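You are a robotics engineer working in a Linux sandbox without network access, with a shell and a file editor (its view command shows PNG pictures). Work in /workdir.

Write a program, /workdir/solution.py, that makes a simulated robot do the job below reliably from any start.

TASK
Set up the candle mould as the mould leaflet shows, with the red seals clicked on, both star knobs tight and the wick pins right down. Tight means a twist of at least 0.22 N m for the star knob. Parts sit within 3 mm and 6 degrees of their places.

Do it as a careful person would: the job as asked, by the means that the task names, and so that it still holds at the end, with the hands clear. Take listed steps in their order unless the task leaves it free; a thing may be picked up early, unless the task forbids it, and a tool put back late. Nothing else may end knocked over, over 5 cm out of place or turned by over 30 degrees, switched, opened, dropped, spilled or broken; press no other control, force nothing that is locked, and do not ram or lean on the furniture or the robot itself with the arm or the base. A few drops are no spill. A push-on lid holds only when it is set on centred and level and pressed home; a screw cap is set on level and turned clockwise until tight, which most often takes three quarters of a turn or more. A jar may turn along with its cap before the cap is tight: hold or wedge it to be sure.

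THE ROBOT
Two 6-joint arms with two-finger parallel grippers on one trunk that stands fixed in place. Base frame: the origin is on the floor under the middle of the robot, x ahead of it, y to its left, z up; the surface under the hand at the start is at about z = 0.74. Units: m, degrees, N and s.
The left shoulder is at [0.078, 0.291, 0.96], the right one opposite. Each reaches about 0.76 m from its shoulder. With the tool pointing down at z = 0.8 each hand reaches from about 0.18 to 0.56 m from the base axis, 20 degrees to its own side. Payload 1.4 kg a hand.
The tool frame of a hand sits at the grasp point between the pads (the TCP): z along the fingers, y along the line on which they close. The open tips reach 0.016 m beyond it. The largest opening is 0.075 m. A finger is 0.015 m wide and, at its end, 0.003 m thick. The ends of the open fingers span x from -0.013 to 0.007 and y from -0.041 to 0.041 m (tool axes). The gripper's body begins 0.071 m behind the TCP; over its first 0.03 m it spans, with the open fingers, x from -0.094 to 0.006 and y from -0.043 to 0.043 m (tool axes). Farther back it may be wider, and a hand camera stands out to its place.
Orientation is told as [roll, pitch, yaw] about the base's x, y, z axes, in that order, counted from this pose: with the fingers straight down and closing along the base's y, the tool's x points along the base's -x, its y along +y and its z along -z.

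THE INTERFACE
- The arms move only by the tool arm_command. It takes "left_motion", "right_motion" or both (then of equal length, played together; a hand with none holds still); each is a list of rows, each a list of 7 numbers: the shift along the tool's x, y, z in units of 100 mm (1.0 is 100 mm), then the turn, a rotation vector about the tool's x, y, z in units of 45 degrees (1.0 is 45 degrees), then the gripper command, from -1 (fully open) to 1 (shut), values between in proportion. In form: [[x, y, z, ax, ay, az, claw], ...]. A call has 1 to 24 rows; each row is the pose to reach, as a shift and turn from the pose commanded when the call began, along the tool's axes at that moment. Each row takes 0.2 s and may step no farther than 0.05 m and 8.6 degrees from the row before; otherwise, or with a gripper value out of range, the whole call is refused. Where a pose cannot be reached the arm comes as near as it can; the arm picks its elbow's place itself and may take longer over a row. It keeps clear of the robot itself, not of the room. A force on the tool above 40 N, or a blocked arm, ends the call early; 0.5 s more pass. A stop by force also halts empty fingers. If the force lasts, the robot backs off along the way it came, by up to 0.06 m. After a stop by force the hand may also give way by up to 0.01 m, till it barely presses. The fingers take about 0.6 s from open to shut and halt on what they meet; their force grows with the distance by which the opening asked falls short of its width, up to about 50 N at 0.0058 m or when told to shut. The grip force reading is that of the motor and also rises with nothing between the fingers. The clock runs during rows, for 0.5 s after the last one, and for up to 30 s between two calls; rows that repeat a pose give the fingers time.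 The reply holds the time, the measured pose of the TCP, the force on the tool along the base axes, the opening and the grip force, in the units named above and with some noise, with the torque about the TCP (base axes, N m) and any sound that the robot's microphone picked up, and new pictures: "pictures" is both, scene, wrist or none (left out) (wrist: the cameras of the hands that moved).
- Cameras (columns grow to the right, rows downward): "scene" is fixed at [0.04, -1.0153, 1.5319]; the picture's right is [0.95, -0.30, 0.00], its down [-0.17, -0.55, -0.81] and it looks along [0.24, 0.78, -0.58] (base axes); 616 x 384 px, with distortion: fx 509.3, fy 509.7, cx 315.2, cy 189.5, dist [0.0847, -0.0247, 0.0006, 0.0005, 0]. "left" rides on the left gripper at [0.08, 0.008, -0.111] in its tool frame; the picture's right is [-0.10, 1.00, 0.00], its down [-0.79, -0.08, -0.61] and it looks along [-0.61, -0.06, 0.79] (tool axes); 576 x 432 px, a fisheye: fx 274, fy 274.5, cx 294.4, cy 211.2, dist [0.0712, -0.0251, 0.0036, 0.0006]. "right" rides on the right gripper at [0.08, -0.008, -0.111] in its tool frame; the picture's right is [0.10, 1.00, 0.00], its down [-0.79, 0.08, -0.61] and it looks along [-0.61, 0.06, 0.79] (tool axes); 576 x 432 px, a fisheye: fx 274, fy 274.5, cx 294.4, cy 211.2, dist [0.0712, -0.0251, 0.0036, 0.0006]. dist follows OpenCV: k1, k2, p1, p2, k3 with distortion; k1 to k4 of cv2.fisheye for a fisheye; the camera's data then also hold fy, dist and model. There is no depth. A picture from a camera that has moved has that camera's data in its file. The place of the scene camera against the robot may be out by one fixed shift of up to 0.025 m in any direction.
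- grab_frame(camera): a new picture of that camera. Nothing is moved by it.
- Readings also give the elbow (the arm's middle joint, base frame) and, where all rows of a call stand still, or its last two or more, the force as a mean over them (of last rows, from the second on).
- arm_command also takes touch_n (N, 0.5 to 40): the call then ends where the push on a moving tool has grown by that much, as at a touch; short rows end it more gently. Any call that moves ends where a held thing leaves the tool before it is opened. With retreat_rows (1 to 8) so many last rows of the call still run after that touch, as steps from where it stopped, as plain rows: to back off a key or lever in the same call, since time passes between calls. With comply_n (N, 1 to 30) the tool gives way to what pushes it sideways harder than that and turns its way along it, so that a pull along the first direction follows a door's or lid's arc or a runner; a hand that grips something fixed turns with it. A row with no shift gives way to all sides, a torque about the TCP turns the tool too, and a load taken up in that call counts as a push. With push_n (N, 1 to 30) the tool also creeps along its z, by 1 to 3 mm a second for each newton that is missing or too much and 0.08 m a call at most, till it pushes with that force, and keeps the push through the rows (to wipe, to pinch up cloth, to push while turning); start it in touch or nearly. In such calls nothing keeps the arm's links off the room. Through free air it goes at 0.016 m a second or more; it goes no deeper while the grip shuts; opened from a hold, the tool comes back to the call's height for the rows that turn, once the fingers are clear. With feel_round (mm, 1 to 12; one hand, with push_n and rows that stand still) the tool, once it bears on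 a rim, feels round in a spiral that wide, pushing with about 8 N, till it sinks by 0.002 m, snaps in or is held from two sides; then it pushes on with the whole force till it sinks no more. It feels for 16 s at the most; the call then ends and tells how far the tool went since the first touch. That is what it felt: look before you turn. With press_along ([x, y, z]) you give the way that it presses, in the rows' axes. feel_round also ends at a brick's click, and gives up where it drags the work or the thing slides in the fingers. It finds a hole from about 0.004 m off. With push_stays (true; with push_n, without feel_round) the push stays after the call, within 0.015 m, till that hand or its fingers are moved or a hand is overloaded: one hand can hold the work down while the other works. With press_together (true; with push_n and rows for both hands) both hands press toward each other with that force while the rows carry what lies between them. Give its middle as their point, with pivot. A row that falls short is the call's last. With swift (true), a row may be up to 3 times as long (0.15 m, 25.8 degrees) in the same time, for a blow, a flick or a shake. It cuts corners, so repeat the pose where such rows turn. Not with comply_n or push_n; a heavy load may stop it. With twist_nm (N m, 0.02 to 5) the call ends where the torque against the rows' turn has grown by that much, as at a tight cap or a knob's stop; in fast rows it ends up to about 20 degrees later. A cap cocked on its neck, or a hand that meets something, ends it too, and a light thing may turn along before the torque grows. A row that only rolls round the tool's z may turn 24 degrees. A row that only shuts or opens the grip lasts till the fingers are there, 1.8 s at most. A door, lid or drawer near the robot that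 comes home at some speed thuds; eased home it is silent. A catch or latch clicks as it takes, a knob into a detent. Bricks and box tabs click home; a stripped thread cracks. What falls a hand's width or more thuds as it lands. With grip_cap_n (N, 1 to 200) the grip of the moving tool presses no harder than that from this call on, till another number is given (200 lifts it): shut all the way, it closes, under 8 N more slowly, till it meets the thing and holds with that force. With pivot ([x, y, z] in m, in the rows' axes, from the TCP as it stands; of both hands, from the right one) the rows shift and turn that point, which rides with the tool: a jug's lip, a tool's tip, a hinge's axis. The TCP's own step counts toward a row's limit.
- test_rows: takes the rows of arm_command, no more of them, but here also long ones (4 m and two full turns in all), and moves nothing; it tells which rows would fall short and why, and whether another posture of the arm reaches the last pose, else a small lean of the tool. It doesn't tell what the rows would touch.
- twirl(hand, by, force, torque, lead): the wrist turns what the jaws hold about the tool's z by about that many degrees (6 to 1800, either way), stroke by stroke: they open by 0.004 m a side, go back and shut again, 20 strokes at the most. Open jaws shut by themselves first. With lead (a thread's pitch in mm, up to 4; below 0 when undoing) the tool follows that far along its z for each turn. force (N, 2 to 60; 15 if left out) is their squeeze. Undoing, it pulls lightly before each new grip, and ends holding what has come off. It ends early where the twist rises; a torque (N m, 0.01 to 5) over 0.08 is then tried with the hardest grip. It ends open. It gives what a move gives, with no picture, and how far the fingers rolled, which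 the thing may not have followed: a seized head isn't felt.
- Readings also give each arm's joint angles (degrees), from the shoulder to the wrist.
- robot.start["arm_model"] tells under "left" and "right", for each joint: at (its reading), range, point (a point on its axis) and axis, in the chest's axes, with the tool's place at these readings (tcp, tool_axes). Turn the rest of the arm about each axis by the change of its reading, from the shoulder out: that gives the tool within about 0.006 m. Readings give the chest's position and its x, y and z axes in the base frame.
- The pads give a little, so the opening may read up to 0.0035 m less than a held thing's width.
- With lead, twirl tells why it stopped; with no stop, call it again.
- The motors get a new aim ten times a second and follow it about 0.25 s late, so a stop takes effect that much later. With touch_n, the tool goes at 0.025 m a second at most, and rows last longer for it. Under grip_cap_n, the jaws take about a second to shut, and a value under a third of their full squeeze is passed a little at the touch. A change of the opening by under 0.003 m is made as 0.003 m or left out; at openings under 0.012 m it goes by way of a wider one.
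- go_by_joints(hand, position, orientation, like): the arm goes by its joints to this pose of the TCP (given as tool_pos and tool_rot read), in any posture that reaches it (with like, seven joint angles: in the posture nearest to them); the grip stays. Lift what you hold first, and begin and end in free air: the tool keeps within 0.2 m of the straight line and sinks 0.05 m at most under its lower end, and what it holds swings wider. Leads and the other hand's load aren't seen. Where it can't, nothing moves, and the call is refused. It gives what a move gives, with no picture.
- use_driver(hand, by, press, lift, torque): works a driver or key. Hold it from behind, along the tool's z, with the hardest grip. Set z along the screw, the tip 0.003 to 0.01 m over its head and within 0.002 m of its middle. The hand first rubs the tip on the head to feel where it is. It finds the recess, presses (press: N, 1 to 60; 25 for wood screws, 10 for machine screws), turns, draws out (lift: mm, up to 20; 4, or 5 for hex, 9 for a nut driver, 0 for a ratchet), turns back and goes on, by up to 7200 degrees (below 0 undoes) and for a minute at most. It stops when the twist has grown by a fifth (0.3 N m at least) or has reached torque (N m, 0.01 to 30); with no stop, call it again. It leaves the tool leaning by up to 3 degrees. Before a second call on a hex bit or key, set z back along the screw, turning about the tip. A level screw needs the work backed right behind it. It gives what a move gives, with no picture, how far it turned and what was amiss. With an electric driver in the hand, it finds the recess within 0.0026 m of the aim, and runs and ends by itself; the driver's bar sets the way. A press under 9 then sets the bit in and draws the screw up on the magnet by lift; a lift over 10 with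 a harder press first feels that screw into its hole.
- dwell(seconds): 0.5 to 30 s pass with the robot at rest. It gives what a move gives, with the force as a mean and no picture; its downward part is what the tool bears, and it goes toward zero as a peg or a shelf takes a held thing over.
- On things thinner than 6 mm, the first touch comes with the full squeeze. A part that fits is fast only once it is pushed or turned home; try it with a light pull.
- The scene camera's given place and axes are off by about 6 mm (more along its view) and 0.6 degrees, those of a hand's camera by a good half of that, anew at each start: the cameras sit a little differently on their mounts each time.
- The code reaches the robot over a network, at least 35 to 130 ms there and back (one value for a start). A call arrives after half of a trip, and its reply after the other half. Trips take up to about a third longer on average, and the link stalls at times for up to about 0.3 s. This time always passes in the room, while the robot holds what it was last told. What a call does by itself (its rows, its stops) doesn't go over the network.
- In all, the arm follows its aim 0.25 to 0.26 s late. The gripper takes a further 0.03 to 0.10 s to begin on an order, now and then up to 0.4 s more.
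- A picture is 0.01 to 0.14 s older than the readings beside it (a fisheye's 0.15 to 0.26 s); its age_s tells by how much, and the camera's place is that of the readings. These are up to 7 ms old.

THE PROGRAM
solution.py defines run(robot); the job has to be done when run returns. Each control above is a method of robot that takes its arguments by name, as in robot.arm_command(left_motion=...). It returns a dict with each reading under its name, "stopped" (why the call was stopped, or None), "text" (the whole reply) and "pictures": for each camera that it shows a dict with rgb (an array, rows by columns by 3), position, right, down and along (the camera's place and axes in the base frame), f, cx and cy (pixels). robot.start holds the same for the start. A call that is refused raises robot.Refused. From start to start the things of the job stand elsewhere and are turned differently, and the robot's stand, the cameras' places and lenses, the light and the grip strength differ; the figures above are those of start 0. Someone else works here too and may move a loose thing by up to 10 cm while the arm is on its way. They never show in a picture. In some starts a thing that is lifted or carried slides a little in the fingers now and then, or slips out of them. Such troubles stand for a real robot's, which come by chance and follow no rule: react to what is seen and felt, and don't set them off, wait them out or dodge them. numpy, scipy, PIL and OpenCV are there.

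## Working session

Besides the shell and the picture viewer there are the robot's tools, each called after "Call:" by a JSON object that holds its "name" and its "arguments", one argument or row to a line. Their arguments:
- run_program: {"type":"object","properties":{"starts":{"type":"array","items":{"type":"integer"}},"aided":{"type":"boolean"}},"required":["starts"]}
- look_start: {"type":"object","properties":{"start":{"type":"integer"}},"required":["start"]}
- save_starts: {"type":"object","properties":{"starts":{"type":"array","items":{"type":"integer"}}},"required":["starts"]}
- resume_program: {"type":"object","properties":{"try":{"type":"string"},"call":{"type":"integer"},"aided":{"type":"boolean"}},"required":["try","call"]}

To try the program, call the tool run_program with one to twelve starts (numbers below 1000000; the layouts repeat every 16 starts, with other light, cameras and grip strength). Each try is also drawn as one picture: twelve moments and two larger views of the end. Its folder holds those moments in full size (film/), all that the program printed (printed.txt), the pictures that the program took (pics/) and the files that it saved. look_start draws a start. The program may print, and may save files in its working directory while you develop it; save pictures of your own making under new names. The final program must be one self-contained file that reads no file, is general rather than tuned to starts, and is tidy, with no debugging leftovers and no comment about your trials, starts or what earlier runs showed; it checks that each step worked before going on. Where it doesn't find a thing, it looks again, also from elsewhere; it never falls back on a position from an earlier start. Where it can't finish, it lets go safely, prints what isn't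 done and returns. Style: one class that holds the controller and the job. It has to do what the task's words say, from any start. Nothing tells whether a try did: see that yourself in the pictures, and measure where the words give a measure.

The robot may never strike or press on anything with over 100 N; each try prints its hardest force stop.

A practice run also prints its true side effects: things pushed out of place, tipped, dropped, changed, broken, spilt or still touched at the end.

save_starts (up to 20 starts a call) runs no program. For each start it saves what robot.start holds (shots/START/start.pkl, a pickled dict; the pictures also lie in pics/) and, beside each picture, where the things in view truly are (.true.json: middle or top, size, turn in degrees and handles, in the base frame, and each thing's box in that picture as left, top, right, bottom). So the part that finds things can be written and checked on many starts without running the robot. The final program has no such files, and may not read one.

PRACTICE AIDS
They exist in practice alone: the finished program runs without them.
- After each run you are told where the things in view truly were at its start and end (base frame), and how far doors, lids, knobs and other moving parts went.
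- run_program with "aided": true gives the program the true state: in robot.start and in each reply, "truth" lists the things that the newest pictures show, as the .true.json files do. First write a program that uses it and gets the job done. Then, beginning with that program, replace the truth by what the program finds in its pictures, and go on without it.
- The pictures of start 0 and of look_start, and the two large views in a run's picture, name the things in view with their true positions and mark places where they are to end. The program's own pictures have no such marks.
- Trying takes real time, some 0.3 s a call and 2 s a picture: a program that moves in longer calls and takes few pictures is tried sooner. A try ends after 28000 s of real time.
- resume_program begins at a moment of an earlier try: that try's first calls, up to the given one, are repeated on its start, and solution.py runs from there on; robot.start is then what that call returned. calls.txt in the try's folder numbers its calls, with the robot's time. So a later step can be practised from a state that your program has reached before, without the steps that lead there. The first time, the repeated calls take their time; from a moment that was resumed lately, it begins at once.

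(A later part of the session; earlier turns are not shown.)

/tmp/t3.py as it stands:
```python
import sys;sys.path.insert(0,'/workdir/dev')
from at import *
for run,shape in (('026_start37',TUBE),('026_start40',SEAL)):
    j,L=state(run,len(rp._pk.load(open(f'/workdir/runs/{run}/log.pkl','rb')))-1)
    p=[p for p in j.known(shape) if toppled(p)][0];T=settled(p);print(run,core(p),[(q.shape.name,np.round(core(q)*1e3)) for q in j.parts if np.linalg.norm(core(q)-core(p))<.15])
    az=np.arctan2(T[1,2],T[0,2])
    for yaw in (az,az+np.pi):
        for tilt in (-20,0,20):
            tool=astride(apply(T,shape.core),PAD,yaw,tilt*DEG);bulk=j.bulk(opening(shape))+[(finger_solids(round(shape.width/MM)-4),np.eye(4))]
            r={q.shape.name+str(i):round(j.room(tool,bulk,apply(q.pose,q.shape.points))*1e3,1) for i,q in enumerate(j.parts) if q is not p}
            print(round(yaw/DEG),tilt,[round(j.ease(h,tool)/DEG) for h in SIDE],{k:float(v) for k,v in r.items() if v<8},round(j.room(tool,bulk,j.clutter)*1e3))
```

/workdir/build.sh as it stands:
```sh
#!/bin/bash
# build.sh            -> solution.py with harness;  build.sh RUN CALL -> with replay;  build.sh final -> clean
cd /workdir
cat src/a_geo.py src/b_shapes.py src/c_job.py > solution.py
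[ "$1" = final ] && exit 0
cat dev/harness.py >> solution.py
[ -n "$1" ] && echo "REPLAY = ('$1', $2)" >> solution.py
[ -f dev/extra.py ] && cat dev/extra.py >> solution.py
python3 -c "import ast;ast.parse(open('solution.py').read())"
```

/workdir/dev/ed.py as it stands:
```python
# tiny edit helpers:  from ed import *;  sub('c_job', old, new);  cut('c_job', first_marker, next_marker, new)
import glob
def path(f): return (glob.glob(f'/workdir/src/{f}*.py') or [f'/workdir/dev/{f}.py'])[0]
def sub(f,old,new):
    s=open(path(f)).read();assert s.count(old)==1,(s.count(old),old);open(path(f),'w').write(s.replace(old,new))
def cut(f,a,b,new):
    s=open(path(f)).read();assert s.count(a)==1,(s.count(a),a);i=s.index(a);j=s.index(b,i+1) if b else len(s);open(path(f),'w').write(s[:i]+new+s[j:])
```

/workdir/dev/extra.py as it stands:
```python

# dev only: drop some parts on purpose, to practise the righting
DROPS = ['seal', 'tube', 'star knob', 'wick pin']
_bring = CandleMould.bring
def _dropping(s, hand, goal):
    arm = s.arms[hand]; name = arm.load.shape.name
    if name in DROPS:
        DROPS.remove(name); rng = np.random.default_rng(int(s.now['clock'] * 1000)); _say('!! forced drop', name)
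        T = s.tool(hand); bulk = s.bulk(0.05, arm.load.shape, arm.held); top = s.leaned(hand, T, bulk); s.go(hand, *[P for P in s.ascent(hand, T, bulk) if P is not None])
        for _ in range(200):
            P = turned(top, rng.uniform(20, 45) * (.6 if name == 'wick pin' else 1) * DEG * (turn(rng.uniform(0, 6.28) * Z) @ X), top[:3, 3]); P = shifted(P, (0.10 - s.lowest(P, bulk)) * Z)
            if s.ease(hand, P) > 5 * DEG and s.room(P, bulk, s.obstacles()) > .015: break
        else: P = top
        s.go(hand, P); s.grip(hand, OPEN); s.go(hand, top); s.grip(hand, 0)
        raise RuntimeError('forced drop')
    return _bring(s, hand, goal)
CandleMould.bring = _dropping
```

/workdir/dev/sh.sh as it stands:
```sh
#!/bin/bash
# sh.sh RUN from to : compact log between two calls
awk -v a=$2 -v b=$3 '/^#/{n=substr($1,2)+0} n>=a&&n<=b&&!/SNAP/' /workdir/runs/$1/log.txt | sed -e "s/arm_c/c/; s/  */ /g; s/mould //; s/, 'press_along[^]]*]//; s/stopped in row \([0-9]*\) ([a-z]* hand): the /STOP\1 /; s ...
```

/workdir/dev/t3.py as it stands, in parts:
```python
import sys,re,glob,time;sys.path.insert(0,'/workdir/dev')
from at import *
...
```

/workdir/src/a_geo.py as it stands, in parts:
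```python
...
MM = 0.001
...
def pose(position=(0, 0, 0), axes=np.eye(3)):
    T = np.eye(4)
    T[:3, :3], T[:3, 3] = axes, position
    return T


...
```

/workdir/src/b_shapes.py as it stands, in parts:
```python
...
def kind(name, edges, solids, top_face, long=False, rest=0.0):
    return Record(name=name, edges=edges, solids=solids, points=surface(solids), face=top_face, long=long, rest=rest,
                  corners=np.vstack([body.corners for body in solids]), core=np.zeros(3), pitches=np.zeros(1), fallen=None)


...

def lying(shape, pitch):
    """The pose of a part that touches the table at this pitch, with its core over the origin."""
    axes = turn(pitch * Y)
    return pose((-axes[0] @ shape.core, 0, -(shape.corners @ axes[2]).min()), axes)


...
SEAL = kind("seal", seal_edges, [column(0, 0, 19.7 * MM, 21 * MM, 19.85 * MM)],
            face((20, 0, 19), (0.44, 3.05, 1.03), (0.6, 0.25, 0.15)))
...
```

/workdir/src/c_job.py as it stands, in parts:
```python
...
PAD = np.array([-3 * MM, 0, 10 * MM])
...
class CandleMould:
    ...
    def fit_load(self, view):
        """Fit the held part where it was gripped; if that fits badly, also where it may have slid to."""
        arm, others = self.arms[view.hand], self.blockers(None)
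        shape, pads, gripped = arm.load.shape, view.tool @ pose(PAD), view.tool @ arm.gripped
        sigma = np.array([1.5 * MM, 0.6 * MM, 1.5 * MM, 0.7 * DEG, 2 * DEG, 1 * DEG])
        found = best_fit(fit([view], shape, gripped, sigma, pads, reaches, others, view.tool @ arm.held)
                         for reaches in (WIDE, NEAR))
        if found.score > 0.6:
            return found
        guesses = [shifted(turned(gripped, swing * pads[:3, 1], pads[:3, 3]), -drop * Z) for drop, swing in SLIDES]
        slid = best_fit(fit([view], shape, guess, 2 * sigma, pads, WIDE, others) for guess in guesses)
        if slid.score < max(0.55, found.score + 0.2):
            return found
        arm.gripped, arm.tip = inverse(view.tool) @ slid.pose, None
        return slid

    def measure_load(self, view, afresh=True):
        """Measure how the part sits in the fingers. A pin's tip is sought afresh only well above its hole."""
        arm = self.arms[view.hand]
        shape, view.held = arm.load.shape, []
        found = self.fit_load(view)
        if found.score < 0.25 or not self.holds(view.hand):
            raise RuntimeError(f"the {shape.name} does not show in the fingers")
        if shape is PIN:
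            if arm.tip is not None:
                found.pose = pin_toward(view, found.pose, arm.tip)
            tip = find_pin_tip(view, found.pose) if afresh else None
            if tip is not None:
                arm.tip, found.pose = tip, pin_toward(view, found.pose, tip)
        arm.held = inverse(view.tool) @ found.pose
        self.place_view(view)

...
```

```bash
cd /workdir; for r in 022_start16:49:60 027_start47:91:104 024_start33:84:96; do IFS=: read a b c <<<$r; dev/sh.sh $a $b $c | grep "^#\|fit seal" | sed 's/load\[[^F]*F/F/; s/\[[^]]*\] \[[^]]*\] w/w/' | cut -c1-110; echo; done
```

```text
#49 119s l c3 [36.9 181.3 19.8] [-0 0 0] F w59.9 0N 
#50 120s l c2 {'grip_cap_n': 60} [36.5 181.7 19.1] [-0 0 0] F w36.3 48N 
#51 122s l c4 [35.8 182.0 36.1] [-0 0 0] F w36.3 47N 
#52 122s l c1P [35.8 181.9 36.2] [-0 0 0] F w36.3 48N 
 fit seal v[52] s0.41/58 b-0.1 [39.4 181.7 17.1][0.1 -0.1 0.0] d [1.1 -0.2 0.0] [-0.0 -0.2 0.0]
#53 128s l c24 [16.9 112.7 176.6] [-80 -2 3] F w36.3 48N 
#54 132s l c18 [4.2 31.9 54.3] [-135 1 0] F w38.5 51N 
#55 134s l c1P [4.2 31.6 54.3] [-135 1 0] F w41.8 50N 
 fit seal v[55] s0.86/74 b-0.4 [1.3 30.7 34.9][-0.1 -0.7 -134.9] d [-0.5 -0.6 -0.4] [-0.8 0.4 -0.0]
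#56 135s l c4 [1.6 31.8 44.2] [-135 1 -0] F w41.8 50N 
#57 136s l c1P [1.5 31.8 44.2] [-135 1 -0] F w41.8 50N 
 fit seal v[57] s0.89/74 b-0.2 [0.2 31.2 24.7][0.2 -0.0 -135.0] d [-0.3 -0.4 -0.0] [-0.6 0.2 0.0]
#58 137s l c1 [1.7 32.9 42.6] [-135 1 -0] F w41.8 50N 
#59 138s l c1P [1.7 32.9 42.6] [-135 1 -0] F w41.8 50N 
 fit seal v[59] s0.93/74 b-0.2 [0.0 31.0 24.1][0.5 0.4 -135.1] d [-0.1 -0.2 0.3] [-0.3 0.0 0.0]
#60 139s l c1 [2.8 31.7 41.7] [-135 1 0] F w41.8 50N 

#91 220s r c24 [3.4 51.4 178.8] [74 -0 -0] F w36.7 50N 
#92 223s r c13 [-2.3 -31.8 56.8] [30 1 -0] F w36.7 51N 
#93 224s r c1P [-2.5 -31.9 56.9] [30 2 -0] F w36.7 51N 
 fit seal v[93] s0.45/60 b0.0 [1.3 -28.5 35.5][0.1 0.8 30.3] d [0.6 0.4 -0.2] [0.4 -0.7 -0.0]
#94 226s r c4 [-3.6 -32.5 45.5] [30 1 -0] F w36.7 50N 
#95 226s r c1P [-3.7 -32.6 45.4] [30 1 -0] F w36.7 51N 
 fit seal v[95] s0.54/60 b-0.2 [-0.2 -30.1 23.8][0.1 0.4 30.1] d [0.9 0.1 -0.3] [0.4 -0.8 -0.0]
#96 229s r c4 {'touch_n': 5} [-3.4 -32.5 35.4] [30 1 -0] F w42.1 52N STOP4 force on the tool changed by
#97 232s r c12 {'push_n': 28} [-5.9 -33.8 29.8] [30 2 0] F w42.1 52N heard: snap
#98 233s r c1 [-3.7 -32.5 32.6] [30 1 -0] F w42.1 52N 
#99 233s r c1 [-3.4 -32.8 33.6] [30 1 -0] F w42.1 52N 
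#100 235s r c2 [-2.9 -31.8 34.1] [30 1 0] F w59.9 0N 
#101 236s r c2 [-0.7 -30.6 50.6] [30 0 -0] F w59.9 0N 
#102 237s r c1P [-1.0 -30.6 50.6] [30 0 -0] F w59.9 0N 
 fit seal v[102] s0.82/93 b-0.5 [-0.4 -30.2 14.1][0.1 0.5 30.0] d [-0.4 -0.2 0.9] [-0.0 0.5 -0.0]
#103 243s r c24 [-184.8 -336.3 277.9] [-50 -13 -0] F w59.9 0N 
#104 246s l c11 [-76.3 395.1 180.5] [80 24 16] F w75.1 0N 

#84 185s r c2 {'grip_cap_n': 60} [-120.6 243.0 20.0] [60 -15 -0] F w34.9 51N 
#85 186s r c4 [-120.7 243.1 34.0] [60 -15 -0] F w34.9 52N 
#86 187s r c1P [-120.7 243.2 34.0] [60 -15 -0] F w34.9 51N 
 fit seal v[86] s0.46/59 b-0.1 [-118.0 248.4 14.4][0.2 -0.2 60.0] d [-0.3 0.8 0.4] [0.3 -0.1 -0.0]
#87 192s r c19 [-2.2 -35.9 58.6] [60 -14 0] F w34.9 51N 
#88 193s r c1P [-1.4 -35.5 58.9] [60 -15 0] F w34.9 51N 
#89 193s r c1P [-1.3 -35.5 58.9] [60 -15 0] F w34.9 51N 
 fit seal v[89] s0.57/59 b-0.0 [1.5 -30.8 39.0][0.5 -0.3 59.6] d [-0.3 0.8 0.5] [0.9 -0.4 -0.0]
#90 196s r c6 [-5.0 -35.9 42.4] [60 -14 0] F w41.0 56N 
#91 196s r c1P [-5.0 -35.9 42.4] [60 -14 0] F w41.0 56N 
 fit seal v[91] s0.85/66 b-0.4 [-2.5 -33.1 23.9][0.3 0.1 60.0] d [-0.8 -0.3 1.5] [0.7 -0.3 -0.0]
#92 198s r c2 [-4.4 -35.1 40.4] [60 -14 -0] F w41.0 56N 
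#93 199s r c1P [-4.4 -35.1 40.3] [60 -14 -0] F w41.0 56N 
 fit seal v[93] s0.82/66 b-0.5 [-2.6 -31.3 21.9][0.2 -0.2 60.2] d [-0.9 -0.4 1.7] [0.9 -0.4 -0.0]
#94 200s r c1 [-1.9 -33.4 40.3] [61 -14 -1] F w41.0 56N 
#95 201s r c1P [-1.7 -33.2 40.6] [61 -14 -1] F w41.0 56N 
 fit seal v[95] s0.82/66 b-0.5 [0.8 -29.2 22.1][-0.3 -0.2 60.3] d [-0.8 -0.3 1.5] [0.6 -0.2 -0.0]
#96 202s r c1 [-1.7 -33.3 40.3] [60 -14 -0] F w41.0 56N 
```

```bash
cd /workdir; cat > /tmp/e10.py <<'E'
import sys;sys.path.insert(0,'/workdir/dev')
from ed import *
sub('b_','''def lying(shape, pitch):''','''def squashed(shape, width):
    """A soft shape as it looks between fingers that are this far apart."""
    scale = np.array([1, np.clip((width + MM) / shape.width, 0.7, 1), 1])
    return kind(shape.name, lambda eye: shape.edges(eye / scale) * np.r_[scale, scale, 1, 1, 1], shape.solids, shape.face)


def lying(shape, pitch):''')
sub('c_','''        shape, pads, gripped = arm.load.shape, view.tool @ pose(PAD), view.tool @ arm.gripped
''','''        shape = squashed(SEAL, view.width) if arm.load.shape is SEAL else arm.load.shape
        pads, gripped = view.tool @ pose(PAD), view.tool @ arm.gripped
''')
E
python3 /tmp/e10.py; python3 dev/t3.py | awk '{print}' | cut -c1-110 | awk '$0~/SLID/||$5<0.7'
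```

```text
023_start17 55 seal 0.33 0.61  [1.3 0.1 0.9][-0.1 -1.2 0.0] 0.0s
023_start20 57 seal 0.27 0.60  [1.4 0.7 0.4][0.0 -0.4 -0.1] 0.0s
023_start20 122 tube 0.50 0.51  [1.8 -0.3 -0.4][0.1 -1.0 -0.0] 0.7s
023_start20 143 tube 0.48 0.48  [2.4 0.8 2.8][-0.3 -2.2 -0.0] 0.7s
023_start31 300 seal 0.46 0.61  [1.5 -0.1 -0.3][0.1 2.2 -0.0] 0.0s
024_start23 149 seal 0.43 0.69  [-0.1 -0.8 1.0][-0.3 0.2 0.1] 0.0s
024_start23 171 seal 0.40 0.69  [1.2 -0.6 0.4][-0.2 -0.7 -0.0] 0.0s
024_start29 115 seal 0.29 0.64  [0.1 1.0 0.4][-0.4 -0.8 0.3] 0.0s
024_start36 122 tube 0.42 0.42  [0.1 0.4 -0.4][0.3 -0.1 -0.0] 0.6s
025_start23 271 star knob 0.06 0.85 SLID [-0.5 0.1 -12.4][0.0 -0.5 0.3] 0.5s
026_start37 56 seal 0.35 0.68  [-0.4 -0.2 0.0][-0.1 -0.2 0.1] 0.0s
027_start47 214 tube 0.29 0.81 SLID [-0.2 -1.8 -16.6][-1.3 -0.2 0.4] 0.7s
027_start48 197 seal 0.28 0.28  [-0.7 -0.6 -0.8][-0.5 1.0 0.2] 0.4s
027_start48 211 seal 0.33 0.79 SLID [-5.2 -0.8 3.1][-0.5 20.5 0.3] 0.5s
027_start48 226 seal 0.35 0.74 SLID [-4.4 -0.4 2.6][-0.0 21.1 0.0] 0.5s
027_start48 240 seal 0.37 0.78 SLID [-4.1 -0.3 2.7][0.1 20.5 -0.0] 0.5s
027_start48 254 seal 0.35 0.75 SLID [-5.2 -0.9 4.4][-0.5 16.7 0.3] 0.5s
027_start48 269 seal 0.35 0.73 SLID [-4.4 -0.6 2.5][-0.1 20.9 0.1] 0.5s
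027_start48 283 seal 0.38 0.83 SLID [-4.1 -0.6 2.5][-0.1 20.7 0.1] 0.5s
```

```bash
cd /workdir; sed -i 's/if found.score < 0.25 or not self.holds/if found.score < 0.33 or not self.holds/' src/c_job.py; nproc; for s in SEAL TUBE KNOB PIN; do (timeout 560 python3 dev/feas2.py $s 3 > /tmp/f_$s.txt 2>&1 &) ; done; sleep 400; for s in SEAL TUBE KNOB PIN; do echo $s; cut -c1-200 /tmp/f_$s.txt | sed 's/  */ /g; s/\. / /g; s/\.\]/]/g'; done
```

```text
2
SEAL
start16 [-10 243] 93 | l t49 c107 > t-35 9>0 [-150 300] c31 5s
start17 [-59 275] 180 | l t-36 c275 > t42 102>93 [-150 150] c306 | l t-37 c103 > t38 18>0 [ 0 300] c46 14s
start18 [-56 198] 180 | l t-36 c274 > t42 102>93 [ 0 350] c310 | l t-41 c90 > t43 9>0 [ -0 200] c26 13s
start19 [ 37 125] 93 | r t9 c199 > t9 93>93 [-100 0] c284 | r t49 c113 > t-35 9>0 [ 50 -250] c28 16s
start20 [-84 109] 93 | r t-21 c150 > t-21 93>93 [ 0 250] c290 | r t-41 c92 > t43 9>0 [ 0 -300] c30 16s
start21 [-65 144] 93 | l t47 c149 > t-35 9>0 [-100 300] c29 7s
start22 [-97 152] 180 | l t-36 c283 > t42 102>93 [-50 300] c308 | l t-37 c105 > t38 18>0 [-100 -0] c40 12s
start23 [134 139] 180 | l t44 c288 > t-34 102>93 [-100 200] c306 | l t-29 c121 > t46 18>0 [ 50 250] c44 13s
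start24 [-56 151] 93 | l t41 c123 > t-34 18>0 [ -0 300] c47 5s
start25 [128 79] 93 | l t31 c235 > t31 93>93 [-100 250] c290 | l t-41 c91 > t43 9>0 [ 50 350] c29 11s
start26 [-46 127] 93 | l t-29 c153 > t46 18>0 [ 0 300] c45 8s
start27 [ 55 133] 180 | l t44 c314 > t-34 102>93 [ 50 300] c309 | r t49 c104 > t-35 9>0 [ 50 -200] c26 23s
start28 [-15 238] 93 | l t49 c105 > t-35 9>0 [-150 350] c32 4s
start29 [131 182] 180 | l t44 c287 > t-34 102>93 [-150 350] c312 | l t-25 c129 > t-25 93>93 [ 0 200] c288 | l t-41 c92 > t43 9>0 [ 0 350] c29 13s
start30 [ 89 118] 180 | r t-36 c282 > t42 102>93 [-100 -250] c308 | r t-41 c90 > t43 9>0 [100 0] c24 10s
start31 [ -5 167] 180 | l t44 c289 > t-34 102>93 [ 0 350] c309 | r t49 c104 > t-35 9>0 [ -50 -250] c27 11s
TUBE
start16 [153 63] 90 | l t39 c161 > t-44 0>0 [ 0 200] c8 16s
start17 [210 163] 90 | l t50 c106 > t-40 0>0 [-100 150] c7 11s
start18 [203 115] 90 | l t48 c129 > t-40 0>0 [ 0 200] c8 13s
start19 [112 164] 90 | r t48 c144 > t-40 0>0 [-100 -50] c5 15s
start20 [-200 -56] 90 | r t-38 c90 > t52 0>0 [ -0 200] c6 11s
start21 [ 15 262] 90 | r t46 c114 > t-44 0>0 [ -50 -350] c13 13s
start22 [ 91 178] 90 | r t46 c104 > t-44 0>0 [-100 -200] c8 11s
start23 [85 75] 90 | r t34 c145 > t-47 9>0 [-150 -300] c29 14s
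start24 [110 248] 90 | r t50 c95 > t-40 0>0 [ -50 -200] c7 12s
start25 [ 72 -38] 90 | r t48 c133 > t-40 0>0 [ -50 -250] c10 12s
start26 [ 66 115] 90 | l t48 c118 > t-40 0>0 [-50 250] c10 13s
start27 [121 154] 90 | l t50 c96 > t-40 0>0 [ 0 250] c10 10s
start28 [110 120] 90 | r t-22 c144 > t55 9>0 [ -50 -200] c27 10s
start29 [-134 238] 90 | l t-42 c106 > t48 0>0 [ 50 250] c8 11s
start30 [-87 -48] 90 | r t30 c138 > t-51 9>0 [-100 -250] c28 9s
start31 [ 7 193] 90 | l t-42 c84 > t48 0>0 [150 250] c9 7s
KNOB
start16 [ -16 -210] 90 | r t16 c235 > t-32 40>40 [-150 0] c125 | r t40 c21 > t-0 0>0 [-100 150] c6 35s
start17 [-151 -221] 90 | r t-38 c91 > t44 8>0 [-100 150] c22 16s
start18 [ 55 -35] 90 | r t-21 c373 > t-22 90>90 [-100 50] c279 | r t46 c108 > t-36 8>0 [-100 -150] c24 44s
start19 [ 193 -213] 40 | r t17 c130 > t48 8>0 [ -0 200] c23 21s
start20 [ 135 -136] 90 | r t-25 c141 > t48 16>0 [-50 200] c39 17s
start21 [-63 -23] 180 | l t44 c317 > t-38 98>90 [-100 200] c295 | l t-38 c92 > t44 8>0 [-150 -0] c21 28s
start22 [-54 -86] 90 | r t-14 c293 > t-14 90>90 [-150 50] c276 | r t46 c104 > t-36 8>0 [-150 -100] c23 26s
start23 [ 47 -206] 40 | r t41 c29 > t8 0>0 [-150 50] c5 9s
start24 [ 31 -126] 90 NO PICK 9s
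start25 [ -3 -183] 40 | r t31 c52 > t-8 0>0 [-150 -100] c7 10s
start26 [ -74 -163] 180 | r t-32 c283 > t42 106>90 [-150 150] c314 | r t-34 c104 > t48 8>0 [ -50 -200] c23 13s
start27 [ -18 -155] 180 | r t-32 c283 > t42 106>90 [100 150] c314 | r t-34 c104 > t48 8>0 [-50 250] c24 15s
start28 [ 54 -35] 90 NO PICK 13s
start29 [ -0 -248] 180 | r t-32 c289 > t42 106>90 [-150 100] c310 | r t-38 c96 > t44 8>0 [ 0 200] c23 13s
start30 [156 -80] 40 | r t48 c4 > t8 0>0 [-150 50] c5 9s
start31 [-66 -70] 40 | l t-11 c138 > t-40 8>0 [-50 200] c24 16s
PIN
start16 [-83 -31] 87 | l t-17 c230 > t-17 87>87 [-100 150] c268 | l t43 c105 > t-44 0>0 [ 50 300] c12 16s
start17 [ -27 -130] 87 NO PICK 9s
start18 [ 134 -186] 87 NO PICK 16s
start19 [ 106 -200] 87 | r t-1 c253 > t-1 87>87 [-100 50] c266 | r t43 c106 > t-44 0>0 [-100 -100] c6 16s
start20 [ 70 -204] 87 NO PICK 7s
start21 [ 10 -172] 87 | r t-7 c152 > t80 0>0 [ 0 150] c5 3s
start22 [ 169 -165] 87 NO PICK 6s
start23 [143 -62] 87 NO PICK 3s
start24 [ 82 -11] 87 | r t-9 c281 > t-9 87>87 [-100 50] c266 | r t43 c107 > t-44 0>0 [-100 -100] c5 15s
start25 [132 -71] 87 NO PICK 5s
start26 [ 48 -227] 87 | r t33 c229 > t33 87>87 [-100 50] c267 | r t-35 c90 > t52 0>0 [ -50 -150] c6 8s
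start27 [64 -2] 87 | r t-3 c194 > t84 0>0 [ -0 250] c8 6s
start28 [ 78 -34] 87 NO PICK 7s
start29 [ 72 -93] 87 | r t3 c202 > t3 87>87 [-100 -0] c266 | r t-35 c93 > t52 0>0 [-50 150] c5 12s
start30 [ 32 -260] 87 | r t-26 c235 > t60 0>0 [-50 150] c5 4s
start31 [ 67 -80] 87 | r t-24 c324 > t-25 87>87 [-100 50] c265 | r t43 c106 > t-44 0>0 [-100 -100] c6 12s
```

```bash
cd /workdir; rm -f dev/extra.py; ./build.sh; for f in a_geo b_shapes c_job; do cp src/$f.py dev/${f}_v6.py; done
```

```text
(no output)
```

Call:
{"name": "run_program", "arguments": {
  "starts": [49,50,51,52,53,54,55,56,57,58,59,60],
  "aided": true
}}

```text
start 49: the program ran to its end; ended at 1053 s after 527 calls; force stops 0; side effects: none; picture: runs/028_start49/film.png
truly, at the start (base frame, m): mould tube middle [0.508, 0.141, 0.78], turned -80.0 degrees; wick pin middle [0.536, -0.234, 0.811], turned -98.0 degrees; mould tube middle [0.597, 0.113, 0.78], turned 69.0 degrees; wick pin middle [0.527, -0.28, 0.811], turned -98.0 degrees; pouring plate middle [0.318, -0.189, 0.747], turned -102.0 degrees; wick bar middle [0.603, -0.272, 0.746], turned -85.0 degrees; mould seal middle [0.319, 0.172, 0.75], turned 55.0 degrees; star knob middle [0.42, -0.274, 0.75], turned -122.0 degrees; mould seal middle [0.517, 0.065, 0.75], turned 89.0 degrees; star knob middle [0.357, -0.351, 0.75], turned -121.0 degrees; wing nut middle [0.46, -0.626, 0.885], turned -90.0 degrees; scrap tray middle [0.42, -0.51, 0.752], turned -90.0 degrees; mould base middle [0.435, -0.075, 0.806], turned -90.0 degrees; reed cap middle [0.46, -0.755, 0.863], turned -90.0 degrees; rusty reed middle [0.46, -0.755, 0.815], turned -90.0 degrees; pin block middle [0.531, -0.257, 0.762], turned -98.0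 degrees
truly, at the end (base frame, m): mould tube middle [0.437, -0.045, 0.794], turned -149.0 degrees; wick pin middle [0.436, -0.104, 0.825], turned -65.0 degrees; mould tube middle [0.436, -0.105, 0.794], turned 30.0 degrees; wick pin middle [0.437, -0.044, 0.825], turned -74.0 degrees; pouring plate middle [0.437, -0.074, 0.842], turned -91.0 degrees; wick bar middle [0.436, -0.075, 0.866], turned 89.0 degrees; mould seal middle [0.436, -0.045, 0.764], turned -63.0 degrees; star knob middle [0.435, -0.168, 0.85], turned 16.0 degrees; star knob middle [0.437, 0.018, 0.85], turned -120.0 degrees; wing nut middle [0.46, -0.626, 0.885], turned -90.0 degrees; scrap tray middle [0.42, -0.51, 0.752], turned -90.0 degrees; brass link middle [0.513, 0.463, 0.76], turned -90.0 degrees; brass link middle [0.513, 0.507, 0.76], turned -90.0 degrees; reed cap middle [0.46, -0.755, 0.863], turned -90.0 degrees; rusty reed middle [0.46, -0.755, 0.815], turned -90.0 degrees
The candle mould is set up.

start 50: the program ran to its end; ended at 1361 s after 655 calls; force stops 0; side effects: none; picture: runs/028_start50/film.png
truly, at the start (base frame, m): mould tube middle [0.506, 0.086, 0.78], turned -56.0 degrees; wick pin middle [0.478, -0.271, 0.811], turned -108.0 degrees; mould tube middle [0.549, -0.036, 0.78], turned 71.0 degrees; wick pin middle [0.462, -0.315, 0.811], turned -108.0 degrees; pouring plate middle [0.231, 0.041, 0.747], turned -79.0 degrees; wick bar middle [0.209, -0.28, 0.746], turned 92.0 degrees; mould seal middle [0.476, 0.196, 0.75], turned -110.0 degrees; star knob middle [0.494, -0.108, 0.75], turned 10.0 degrees; mould seal middle [0.365, 0.117, 0.75], turned -167.0 degrees; star knob middle [0.364, -0.36, 0.75], turned 14.0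 degrees; mould base middle [0.385, -0.075, 0.806], turned -90.0 degrees; pin block middle [0.47, -0.293, 0.762], turned -108.0 degrees; brass link middle [0.463, 0.463, 0.76], turned -90.0 degrees; mould leaflet middle [0.721, -0.081, 0.873], turned -91.0 degrees; brass link middle [0.535, 0.463, 0.76], turned -90.0 degrees; brass link middle [0.463, 0.507, 0.76], turned -90.0 degrees
truly, at the end (base frame, m): mould tube middle [0.384, -0.045, 0.794], turned 92.0 degrees; wick pin middle [0.385, -0.104, 0.825], turned -61.0 degrees; mould tube middle [0.384, -0.105, 0.794], turned 102.0 degrees; wick pin middle [0.385, -0.044, 0.825], turned 108.0 degrees; pouring plate middle [0.384, -0.074, 0.842], turned -90.0 degrees; wick bar middle [0.385, -0.074, 0.866], turned -90.0 degrees; star knob middle [0.385, -0.168, 0.85], turned -59.0 degrees; star knob middle [0.384, 0.018, 0.85], turned 106.0 degrees; wing nut middle [0.41, -0.626, 0.885], turned -90.0 degrees; scrap tray middle [0.37, -0.51, 0.752], turned -90.0 degrees; reed cap middle [0.41, -0.755, 0.863], turned -90.0 degrees; pin block middle [0.471, -0.293, 0.762], turned -107.0 degrees; rusty reed middle [0.41, -0.755, 0.815], turned -90.0 degrees; loom beater middle [0.41, -0.755, 0.813], turned -90.0 degrees
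Trying again: the right arm was stopped: stopped in row 11 (right hand): the held thing left the tool; the commanded pose is now the measured one.
Trying again: the right arm was stopped: stopped in row 23 (right hand): the held thing left the tool; the commanded pose is now the measured one.
Trying again: the wick pin has turned in the fingers.
Trying again: the left arm was stopped: stopped in row 9 (left hand): the held thing left the tool; the commanded pose is now the measured one.
The candle mould is set up.

start 51: the program ran to its end; ended at 1041 s after 514 calls; force stops 0; side effects: none; picture: runs/028_start51/film.png
truly, at the start (base frame, m): mould tube middle [0.438, 0.16, 0.78], turned 17.0 degrees; wick pin middle [0.488, -0.239, 0.811], turned -89.0 degrees; mould tube middle [0.529, -0.045, 0.78], turned 10.0 degrees; wick pin middle [0.487, -0.286, 0.811], turned -89.0 degrees; pouring plate middle [0.253, 0.071, 0.747], turned 116.0 degrees; wick bar middle [0.263, -0.37, 0.746], turned -141.0 degrees; mould seal middle [0.445, 0.044, 0.75], turned 82.0 degrees; star knob middle [0.41, -0.317, 0.75], turned -94.0 degrees; mould seal middle [0.373, 0.053, 0.75], turned -85.0 degrees; star knob middle [0.556, -0.415, 0.75], turned -11.0 degrees; mould base middle [0.385, -0.125, 0.806], turned -90.0 degrees; pin block middle [0.488, -0.262, 0.762], turned -89.0 degrees; brass link middle [0.463, 0.413, 0.76], turned -90.0 degrees; mould leaflet middle [0.678, -0.138, 0.873], turned -88.0 degrees; brass link middle [0.463, 0.457, 0.76], turned -90.0 degrees; brass link middle [0.535, 0.413, 0.76], turned -90.0 degrees
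truly, at the end (base frame, m): mould tube middle [0.384, -0.094, 0.794], turned -104.0 degrees; wick pin middle [0.385, -0.095, 0.825], turned -60.0 degrees; mould tube middle [0.385, -0.155, 0.794], turned 41.0 degrees; wick pin middle [0.385, -0.155, 0.825], turned -61.0 degrees; pouring plate middle [0.385, -0.125, 0.842], turned 90.0 degrees; wick bar middle [0.385, -0.125, 0.866], turned -90.0 degrees; mould seal middle [0.385, -0.095, 0.764], turned 65.0 degrees; star knob middle [0.385, -0.218, 0.85], turned 4.0 degrees; mould seal middle [0.385, -0.155, 0.764], turned -57.0 degrees; star knob middle [0.385, -0.032, 0.85], turned -177.0 degrees; wing nut middle [0.41, -0.676, 0.885], turned -90.0 degrees; scrap tray middle [0.37, -0.56, 0.752], turned -90.0 degrees; brass link middle [0.463, 0.413, 0.76], turned -90.0 degrees; link block middle [0.535, 0.435, 0.751], turned -90.0 degrees; reed cap middle [0.41, -0.805, 0.863], turned -90.0 degrees; pin block middle [0.488, -0.262, 0.762], turned -88.0 degrees
Trying again: the tube is not where it was.
The candle mould is set up.

start 52: the program ran to its end; ended at 1344 s after 681 calls; force stops 0; side effects: none; picture: runs/028_start52/film.png
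truly, at the start (base frame, m): mould tube middle [0.561, -0.182, 0.78], turned -97.0 degrees; wick pin middle [0.559, -0.444, 0.811], turned -87.0 degrees; mould tube middle [0.306, -0.283, 0.78], turned -37.0 degrees; wick pin middle [0.56, -0.491, 0.811], turned -87.0 degrees; pouring plate middle [0.302, -0.091, 0.747], turned -90.0 degrees; wick bar middle [0.319, -0.452, 0.746], turned 84.0 degrees; mould seal middle [0.418, 0.042, 0.75], turned 39.0 degrees; star knob middle [0.548, -0.348, 0.75], turned -112.0 degrees; mould seal middle [0.532, -0.07, 0.75], turned 79.0 degrees; star knob middle [0.373, -0.453, 0.75], turned -95.0 degrees; mould base middle [0.435, -0.225, 0.806], turned -90.0 degrees; pin block middle [0.56, -0.467, 0.762], turned -87.0 degrees; brass link middle [0.513, 0.313, 0.76], turned -90.0 degrees; scrap tray middle [0.42, -0.66, 0.752], turned -90.0 degrees
truly, at the end (base frame, m): mould tube middle [0.435, -0.195, 0.794], turned 78.0 degrees; wick pin middle [0.435, -0.256, 0.828], turned -110.0 degrees; mould tube middle [0.436, -0.255, 0.794], turned -31.0 degrees; wick pin middle [0.436, -0.196, 0.825], turned -46.0 degrees; pouring plate middle [0.436, -0.225, 0.842], turned -90.0 degrees; wick bar middle [0.436, -0.226, 0.866], turned -90.0 degrees; mould seal middle [0.435, -0.255, 0.764], turned -63.0 degrees; star knob middle [0.435, -0.132, 0.85], turned -178.0 degrees; mould seal middle [0.435, -0.195, 0.764], turned 19.0 degrees; star knob middle [0.435, -0.318, 0.85], turned -101.0 degrees; scrap tray middle [0.42, -0.66, 0.752], turned -90.0 degrees; brass link middle [0.513, 0.357, 0.76], turned -90.0 degrees; brass link middle [0.513, 0.313, 0.76], turned -90.0 degrees; wing nut middle [0.46, -0.776, 0.885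], turned -90.0 degrees; mould base middle [0.435, -0.225, 0.806], turned -90.0 degrees; pin block middle [0.56, -0.467, 0.762], turned -87.0 degrees
Trying again: the wick pin does not go into its place.
The candle mould is set up.

start 53: the program ran to its end; ended at 1099 s after 523 calls; force stops 0; side effects: none; picture: runs/028_start53/film.png
truly, at the start (base frame, m): mould tube middle [0.554, 0.018, 0.78], turned 177.0 degrees; wick pin middle [0.563, -0.378, 0.811], turned -91.0 degrees; mould tube middle [0.551, -0.169, 0.78], turned -17.0 degrees; wick pin middle [0.56, -0.425, 0.811], turned -91.0 degrees; pouring plate middle [0.3, -0.059, 0.747], turned 60.0 degrees; wick bar middle [0.325, -0.332, 0.746], turned -94.0 degrees; mould seal middle [0.305, 0.095, 0.75], turned -57.0 degrees; star knob middle [0.543, -0.311, 0.75], turned -68.0 degrees; mould seal middle [0.451, -0.001, 0.75], turned -95.0 degrees; star knob middle [0.417, -0.431, 0.75], turned 174.0 degrees; scrap tray middle [0.42, -0.61, 0.752], turned -90.0 degrees; wing nut middle [0.46, -0.726, 0.885], turned -90.0 degrees; mould base middle [0.435, -0.175, 0.806], turned -90.0 degrees; brass link middle [0.513, 0.363, 0.76], turned -90.0 degrees; pin block middle [0.562, -0.401, 0.762], turned -92.0 degrees; brass link middle [0.513, 0.407, 0.76], turned -90.0 degrees
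truly, at the end (base frame, m): mould tube middle [0.435, -0.145, 0.794], turned 143.0 degrees; wick pin middle [0.435, -0.204, 0.825], turned -60.0 degrees; mould tube middle [0.435, -0.204, 0.794], turned 105.0 degrees; wick pin middle [0.434, -0.144, 0.825], turned -47.0 degrees; pouring plate middle [0.435, -0.174, 0.842], turned 90.0 degrees; wick bar middle [0.434, -0.174, 0.866], turned 90.0 degrees; mould seal middle [0.435, -0.205, 0.764], turned -88.0 degrees; star knob middle [0.435, -0.268, 0.85], turned -153.0 degrees; mould seal middle [0.435, -0.145, 0.764], turned 177.0 degrees; star knob middle [0.435, -0.082, 0.85], turned -47.0 degrees; scrap tray middle [0.42, -0.61, 0.752], turned -90.0 degrees; wing nut middle [0.46, -0.726, 0.885], turned -90.0 degrees; brass link middle [0.513, 0.407, 0.76], turned -90.0 degrees; brass link middle [0.513, 0.363, 0.76], turned -90.0 degrees; pin block middle [0.562, -0.401, 0.762], turned -91.0 degrees
The candle mould is set up.

start 54: the program ran to its end; ended at 955 s after 435 calls; force stops 0; side effects: none; picture: runs/028_start54/film.png
truly, at the start (base frame, m): mould tube middle [0.521, 0.03, 0.78], turned -89.0 degrees; wick pin middle [0.579, -0.158, 0.811], turned -90.0 degrees; mould tube middle [0.594, 0.116, 0.78], turned -38.0 degrees; wick pin middle [0.577, -0.205, 0.811], turned -90.0 degrees; pouring plate middle [0.267, 0.143, 0.747], turned 93.0 degrees; wick bar middle [0.399, -0.393, 0.746], turned -12.0 degrees; mould seal middle [0.48, 0.219, 0.75], turned -70.0 degrees; star knob middle [0.446, -0.237, 0.75], turned -106.0 degrees; mould seal middle [0.389, 0.124, 0.75], turned 86.0 degrees; star knob middle [0.334, -0.186, 0.75], turned -127.0 degrees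; scrap tray middle [0.42, -0.51, 0.752], turned -90.0 degrees; wing nut middle [0.46, -0.626, 0.885], turned -90.0 degrees; mould base middle [0.435, -0.075, 0.806], turned -90.0 degrees; reed cap middle [0.46, -0.755, 0.863], turned -90.0 degrees; rusty reed middle [0.46, -0.755, 0.815], turned -90.0 degrees; pin block middle [0.578, -0.182, 0.762], turned -90.0 degrees
truly, at the end (base frame, m): mould tube middle [0.435, -0.045, 0.794], turned -98.0 degrees; mould tube middle [0.436, -0.105, 0.794], turned -79.0 degrees; wick pin middle [0.435, -0.105, 0.825], turned -74.0 degrees; pouring plate middle [0.436, -0.076, 0.842], turned 90.0 degrees; wick bar middle [0.436, -0.075, 0.866], turned 90.0 degrees; mould seal middle [0.435, -0.045, 0.764], turned 138.0 degrees; star knob middle [0.435, -0.168, 0.85], turned -74.0 degrees; star knob middle [0.435, 0.018, 0.85], turned 151.0 degrees; wing nut middle [0.46, -0.626, 0.885], turned -90.0 degrees; scrap tray middle [0.42, -0.51, 0.752], turned -90.0 degrees; brass link middle [0.513, 0.463, 0.76], turned -90.0 degrees; reed cap middle [0.46, -0.755, 0.863], turned -90.0 degrees; rusty reed middle [0.46, -0.755, 0.815], turned -90.0 degrees
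The candle mould is set up.

start 55: the program ran to its end; ended at 1111 s after 557 calls; force stops 0; side effects: none; picture: runs/028_start55/film.png
truly, at the start (base frame, m): mould tube middle [0.616, -0.061, 0.78], turned 150.0 degrees; wick pin middle [0.616, -0.236, 0.811], turned -117.0 degrees; mould tube middle [0.395, -0.118, 0.78], turned 119.0 degrees; wick pin middle [0.594, -0.277, 0.811], turned -117.0 degrees; pouring plate middle [0.311, -0.037, 0.747], turned -92.0 degrees; wick bar middle [0.399, -0.302, 0.746], turned 119.0 degrees; mould seal middle [0.567, 0.156, 0.75], turned -179.0 degrees; star knob middle [0.529, -0.24, 0.75], turned -94.0 degrees; mould seal middle [0.482, 0.096, 0.75], turned -143.0 degrees; star knob middle [0.525, -0.335, 0.75], turned -67.0 degrees; wing nut middle [0.51, -0.626, 0.885], turned -90.0 degrees; scrap tray middle [0.47, -0.51, 0.752], turned -90.0 degrees; mould base middle [0.485, -0.075, 0.806], turned -90.0 degrees; reed cap middle [0.51, -0.755, 0.863], turned -90.0 degrees; rusty reed middle [0.51, -0.755, 0.815], turned -90.0 degrees; loom beater middle [0.51, -0.755, 0.813], turned -90.0 degrees
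truly, at the end (base frame, m): mould tube middle [0.485, -0.045, 0.794], turned 167.0 degrees; wick pin middle [0.486, -0.044, 0.825], turned -91.0 degrees; mould tube middle [0.485, -0.105, 0.794], turned -158.0 degrees; wick pin middle [0.486, -0.104, 0.825], turned -89.0 degrees; pouring plate middle [0.485, -0.075, 0.842], turned -90.0 degrees; wick bar middle [0.486, -0.074, 0.866], turned -90.0 degrees; star knob middle [0.485, 0.018, 0.85], turned -147.0 degrees; star knob middle [0.485, -0.168, 0.85], turned -40.0 degrees; wing nut middle [0.51, -0.626, 0.885], turned -90.0 degrees; scrap tray middle [0.47, -0.51, 0.752], turned -90.0 degrees; brass link middle [0.563, 0.463, 0.76], turned -90.0 degrees; brass link middle [0.563, 0.507, 0.76], turned -90.0 degrees; reed cap middle [0.51, -0.755, 0.863], turned -90.0 degrees
Trying again: the seal does not show in the fingers.
Trying again: the seal does not show in the fingers.
The candle mould is set up.

start 56: the program ran to its end; ended at 2009 s after 918 calls; force stops 0; side effects: none; picture: runs/028_start56/film.png
truly, at the start (base frame, m): mould tube middle [0.479, 0.095, 0.78], turned 162.0 degrees; wick pin middle [0.51, -0.295, 0.811], turned -81.0 degrees; mould tube middle [0.482, -0.069, 0.78], turned 22.0 degrees; wick pin middle [0.515, -0.341, 0.811], turned -81.0 degrees; pouring plate middle [0.298, 0.194, 0.747], turned 95.0 degrees; wick bar middle [0.257, -0.216, 0.746], turned -108.0 degrees; mould seal middle [0.393, 0.054, 0.75], turned 99.0 degrees; star knob middle [0.472, -0.19, 0.75], turned -99.0 degrees; mould seal middle [0.287, -0.057, 0.75], turned -22.0 degrees; star knob middle [0.434, -0.325, 0.75], turned -92.0 degrees; scrap tray middle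 [0.37, -0.56, 0.752], turned -90.0 degrees; wing nut middle [0.41, -0.676, 0.885], turned -90.0 degrees; pin block middle [0.512, -0.318, 0.762], turned -81.0 degrees; mould base middle [0.385, -0.125, 0.806], turned -90.0 degrees; reed cap middle [0.41, -0.805, 0.863], turned -90.0 degrees; rusty reed middle [0.41, -0.805, 0.815], turned -90.0 degrees
truly, at the end (base frame, m): mould tube middle [0.385, -0.095, 0.794], turned 111.0 degrees; wick pin middle [0.279, -0.181, 0.745], turned -1.0 degrees; mould tube middle [0.385, -0.154, 0.794], turned 85.0 degrees; wick pin middle [0.515, -0.341, 0.811], turned -82.0 degrees; pouring plate middle [0.386, -0.124, 0.842], turned 90.0 degrees; wick bar middle [0.386, -0.072, 0.867], turned -91.0 degrees; star knob middle [0.385, -0.032, 0.85], turned -104.0 degrees; star knob middle [0.385, -0.218, 0.85], turned -115.0 degrees; wing nut middle [0.41, -0.676, 0.885], turned -90.0 degrees; scrap tray middle [0.37, -0.56, 0.752], turned -90.0 degrees; brass link middle [0.463, 0.457, 0.76], turned -90.0 degrees; brass link middle [0.463, 0.413, 0.76], turned -90.0 degrees; pin block middle [0.513, -0.317, 0.762], turned -82.0 degrees; brass link middle [0.535, 0.413, 0.76], turned -90.0 degrees; reed cap middle [0.41, -0.805, 0.863], turned -90.0 degrees; link block middle [0.535, 0.435, 0.751], turned -90.0 degrees
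Trying again: the mould is not where it was.
Trying again: the right hand does not see the mould base.
Trying again: the right hand does not see the mould base.
Trying again: the right hand does not see the mould base.
Trying again: the right hand does not see the mould base.
Trying again: the right hand does not see the mould base.
Trying again: the right hand does not see the mould base.
Trying again: the right hand does not see the mould base.
Trying again: the right hand does not see the mould base.
Trying again: the right hand does not see the mould base.
Trying again: the right hand does not see the mould base.
Trying again: the right hand does not see the mould base.
Trying again: the right hand does not see the mould base.
Trying again: the right hand does not see the mould base.
Trying again: the right hand does not see the mould base.
Trying again: the right hand does not see the mould base.
Trying again: the right hand does not see the mould base.
Trying again: the right hand does not see the mould base.
Trying again: the right hand does not see the mould base.
Trying again: the right hand does not see the mould base.
Trying again: the right hand does not see the mould base.
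Trying again: the right hand does not see the mould base.
Trying again: the right hand does not see the mould base.
Trying again: the right hand does not see the mould base.
Trying again: the right hand does not see the mould base.
Trying again: the right hand does not see the mould base.
Trying again: the right hand does not see the mould base.
Trying again: the right hand does not see the mould base.
Trying again: the right hand does not see the mould base.
Trying again: the right hand does not see the mould base.
Not done: 2 x wick pin to fit.

start 57: the program ran to its end; ended at 975 s after 475 calls; force stops 0; side effects: none; picture: runs/028_start57/film.png
truly, at the start (base frame, m): mould tube middle [0.536, 0.156, 0.78], turned -94.0 degrees; wick pin middle [0.573, -0.237, 0.811], turned -102.0 degrees; mould tube middle [0.543, -0.092, 0.78], turned -104.0 degrees; wick pin middle [0.561, -0.282, 0.811], turned -102.0 degrees; pouring plate middle [0.294, -0.249, 0.747], turned 91.0 degrees; wick bar middle [0.303, 0.011, 0.746], turned 81.0 degrees; mould seal middle [0.439, 0.165, 0.75], turned -102.0 degrees; star knob middle [0.364, -0.234, 0.75], turned -92.0 degrees; mould seal middle [0.52, 0.026, 0.75], turned -93.0 degrees; star knob middle [0.467, -0.294, 0.75], turned -112.0 degrees; wing nut middle [0.46, -0.626, 0.885], turned -90.0 degrees; mould base middle [0.435, -0.075, 0.806], turned -90.0 degrees; scrap tray middle [0.42, -0.51, 0.752], turned -90.0 degrees; reed cap middle [0.46, -0.755, 0.863], turned -90.0 degrees; rusty reed middle [0.46, -0.755, 0.815], turned -90.0 degrees; loom beater middle [0.46, -0.755, 0.813], turned -90.0 degrees
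truly, at the end (base frame, m): mould tube middle [0.435, -0.045, 0.794], turned -143.0 degrees; wick pin middle [0.436, -0.045, 0.825], turned -82.0 degrees; mould tube middle [0.435, -0.105, 0.794], turned -34.0 degrees; wick pin middle [0.436, -0.105, 0.825], turned -73.0 degrees; pouring plate middle [0.435, -0.076, 0.842], turned 90.0 degrees; wick bar middle [0.435, -0.075, 0.866], turned 90.0 degrees; star knob middle [0.434, 0.018, 0.85], turned -58.0 degrees; mould seal middle [0.435, -0.105, 0.764], turned -5.0 degrees; star knob middle [0.435, -0.168, 0.85], turned -59.0 degrees; wing nut middle [0.46, -0.626, 0.885], turned -90.0 degrees; scrap tray middle [0.42, -0.51, 0.752], turned -90.0 degrees; reed cap middle [0.46, -0.755, 0.863], turned -90.0 degrees; rusty reed middle [0.46, -0.755, 0.815], turned -90.0 degrees
The candle mould is set up.

start 58: the program ran to its end; ended at 1117 s after 571 calls; force stops 0; side effects: none; picture: runs/028_start58/film.png
truly, at the start (base frame, m): mould tube middle [0.603, -0.068, 0.78], turned 105.0 degrees; wick pin middle [0.597, -0.386, 0.811], turned -90.0 degrees; mould tube middle [0.624, -0.173, 0.78], turned -151.0 degrees; wick pin middle [0.595, -0.433, 0.811], turned -90.0 degrees; pouring plate middle [0.307, -0.086, 0.747], turned 89.0 degrees; wick bar middle [0.386, -0.151, 0.746], turned 88.0 degrees; mould seal middle [0.446, 0.053, 0.75], turned -107.0 degrees; star knob middle [0.416, -0.43, 0.75], turned -89.0 degrees; mould seal middle [0.485, -0.043, 0.75], turned -29.0 degrees; star knob middle [0.496, -0.429, 0.75], turned -96.0 degrees; mould base middle [0.485, -0.225, 0.806], turned -90.0 degrees; pin block middle [0.596, -0.41, 0.762], turned -90.0 degrees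; brass link middle [0.563, 0.313, 0.76], turned -90.0 degrees
truly, at the end (base frame, m): mould tube middle [0.485, -0.194, 0.794], turned 44.0 degrees; wick pin middle [0.486, -0.194, 0.825], turned -64.0 degrees; mould tube middle [0.486, -0.256, 0.794], turned -105.0 degrees; wick pin middle [0.486, -0.254, 0.825], turned -63.0 degrees; pouring plate middle [0.485, -0.224, 0.842], turned 90.0 degrees; wick bar middle [0.486, -0.225, 0.866], turned 90.0 degrees; mould seal middle [0.485, -0.255, 0.764], turned -91.0 degrees; star knob middle [0.485, -0.318, 0.85], turned -102.0 degrees; mould seal middle [0.485, -0.195, 0.764], turned 156.0 degrees; star knob middle [0.485, -0.132, 0.85], turned 106.0 degrees; scrap tray middle [0.47, -0.66, 0.752], turned -90.0 degrees; brass link middle [0.563, 0.357, 0.76], turned -90.0 degrees
Trying again: the wick pin does not sit right.
The candle mould is set up.

start 59: the program ran to its end; ended at 941 s after 440 calls; force stops 0; side effects: none; picture: runs/028_start59/film.png
truly, at the start (base frame, m): mould tube middle [0.284, -0.15, 0.78], turned 67.0 degrees; wick pin middle [0.546, -0.313, 0.811], turned -101.0 degrees; mould tube middle [0.546, -0.094, 0.78], turned -80.0 degrees; wick pin middle [0.536, -0.359, 0.811], turned -101.0 degrees; pouring plate middle [0.287, 0.075, 0.747], turned 88.0 degrees; wick bar middle [0.256, -0.29, 0.746], turned 126.0 degrees; mould seal middle [0.498, 0.027, 0.75], turned 16.0 degrees; star knob middle [0.471, -0.324, 0.75], turned -60.0 degrees; mould seal middle [0.425, -0.038, 0.75], turned -84.0 degrees; star knob middle [0.331, -0.488, 0.75], turned -103.0 degrees; mould base middle [0.385, -0.225, 0.806], turned -90.0 degrees; pin block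 middle [0.541, -0.336, 0.762], turned -101.0 degrees; mould leaflet middle [0.71, -0.241, 0.873], turned -93.0 degrees; brass link middle [0.463, 0.313, 0.76], turned -90.0 degrees; brass link middle [0.463, 0.357, 0.76], turned -90.0 degrees; brass link middle [0.535, 0.313, 0.76], turned -90.0 degrees
truly, at the end (base frame, m): mould tube middle [0.385, -0.255, 0.794], turned 31.0 degrees; wick pin middle [0.385, -0.254, 0.825], turned -95.0 degrees; mould tube middle [0.385, -0.195, 0.794], turned 104.0 degrees; wick pin middle [0.386, -0.194, 0.825], turned -73.0 degrees; pouring plate middle [0.386, -0.226, 0.842], turned 90.0 degrees; wick bar middle [0.385, -0.225, 0.866], turned -90.0 degrees; mould seal middle [0.385, -0.195, 0.764], turned -73.0 degrees; star knob middle [0.385, -0.132, 0.85], turned -148.0 degrees; mould seal middle [0.385, -0.255, 0.764], turned -83.0 degrees; star knob middle [0.385, -0.318, 0.85], turned -87.0 degrees; brass link middle [0.463, 0.357, 0.76], turned -90.0 degrees; scrap tray middle [0.37, -0.66, 0.752], turned -90.0 degrees; brass link middle [0.463, 0.313, 0.76], turned -90.0 degrees; wing nut middle [0.41, -0.776, 0.885], turned -90.0 degrees; mould base middle [0.385, -0.225, 0.806], turned -90.0 degrees; peg block middle [0.535, 0.452, 0.751], turned -90.0 degrees
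The candle mould is set up.

start 60: the program ran to its end; ended at 1073 s after 518 calls; force stops 0; side effects: none; picture: runs/028_start60/film.png
truly, at the start (base frame, m): mould tube middle [0.513, 0.103, 0.78], turned -175.0 degrees; wick pin middle [0.569, -0.258, 0.811], turned -101.0 degrees; mould tube middle [0.575, 0.002, 0.78], turned -127.0 degrees; wick pin middle [0.558, -0.304, 0.811], turned -101.0 degrees; pouring plate middle [0.279, -0.029, 0.747], turned -111.0 degrees; wick bar middle [0.332, -0.324, 0.746], turned 122.0 degrees; mould seal middle [0.385, 0.187, 0.75], turned 129.0 degrees; star knob middle [0.539, -0.123, 0.75], turned -22.0 degrees; mould seal middle [0.435, 0.081, 0.75], turned 32.0 degrees; star knob middle [0.507, -0.371, 0.75], turned -118.0 degrees; mould base middle [0.435, -0.075, 0.806], turned -90.0 degrees; pin block middle [0.563, -0.281, 0.762], turned -101.0 degrees
truly, at the end (base frame, m): mould tube middle [0.436, -0.045, 0.794], turned 170.0 degrees; wick pin middle [0.436, -0.044, 0.825], turned -78.0 degrees; mould tube middle [0.436, -0.105, 0.794], turned -120.0 degrees; wick pin middle [0.436, -0.104, 0.825], turned -75.0 degrees; pouring plate middle [0.436, -0.075, 0.842], turned -90.0 degrees; wick bar middle [0.435, -0.074, 0.866], turned -90.0 degrees; star knob middle [0.435, 0.018, 0.85], turned 171.0 degrees; mould seal middle [0.436, -0.105, 0.764], turned -59.0 degrees; star knob middle [0.436, -0.168, 0.85], turned -101.0 degrees; wing nut middle [0.46, -0.626, 0.885], turned -90.0 degrees; scrap tray middle [0.42, -0.51, 0.752], turned -90.0 degrees; reed cap middle [0.46, -0.755, 0.863], turned -90.0 degrees; rusty reed middle [0.46, -0.755, 0.815], turned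 -90.0 degrees
The candle mould is set up.
```

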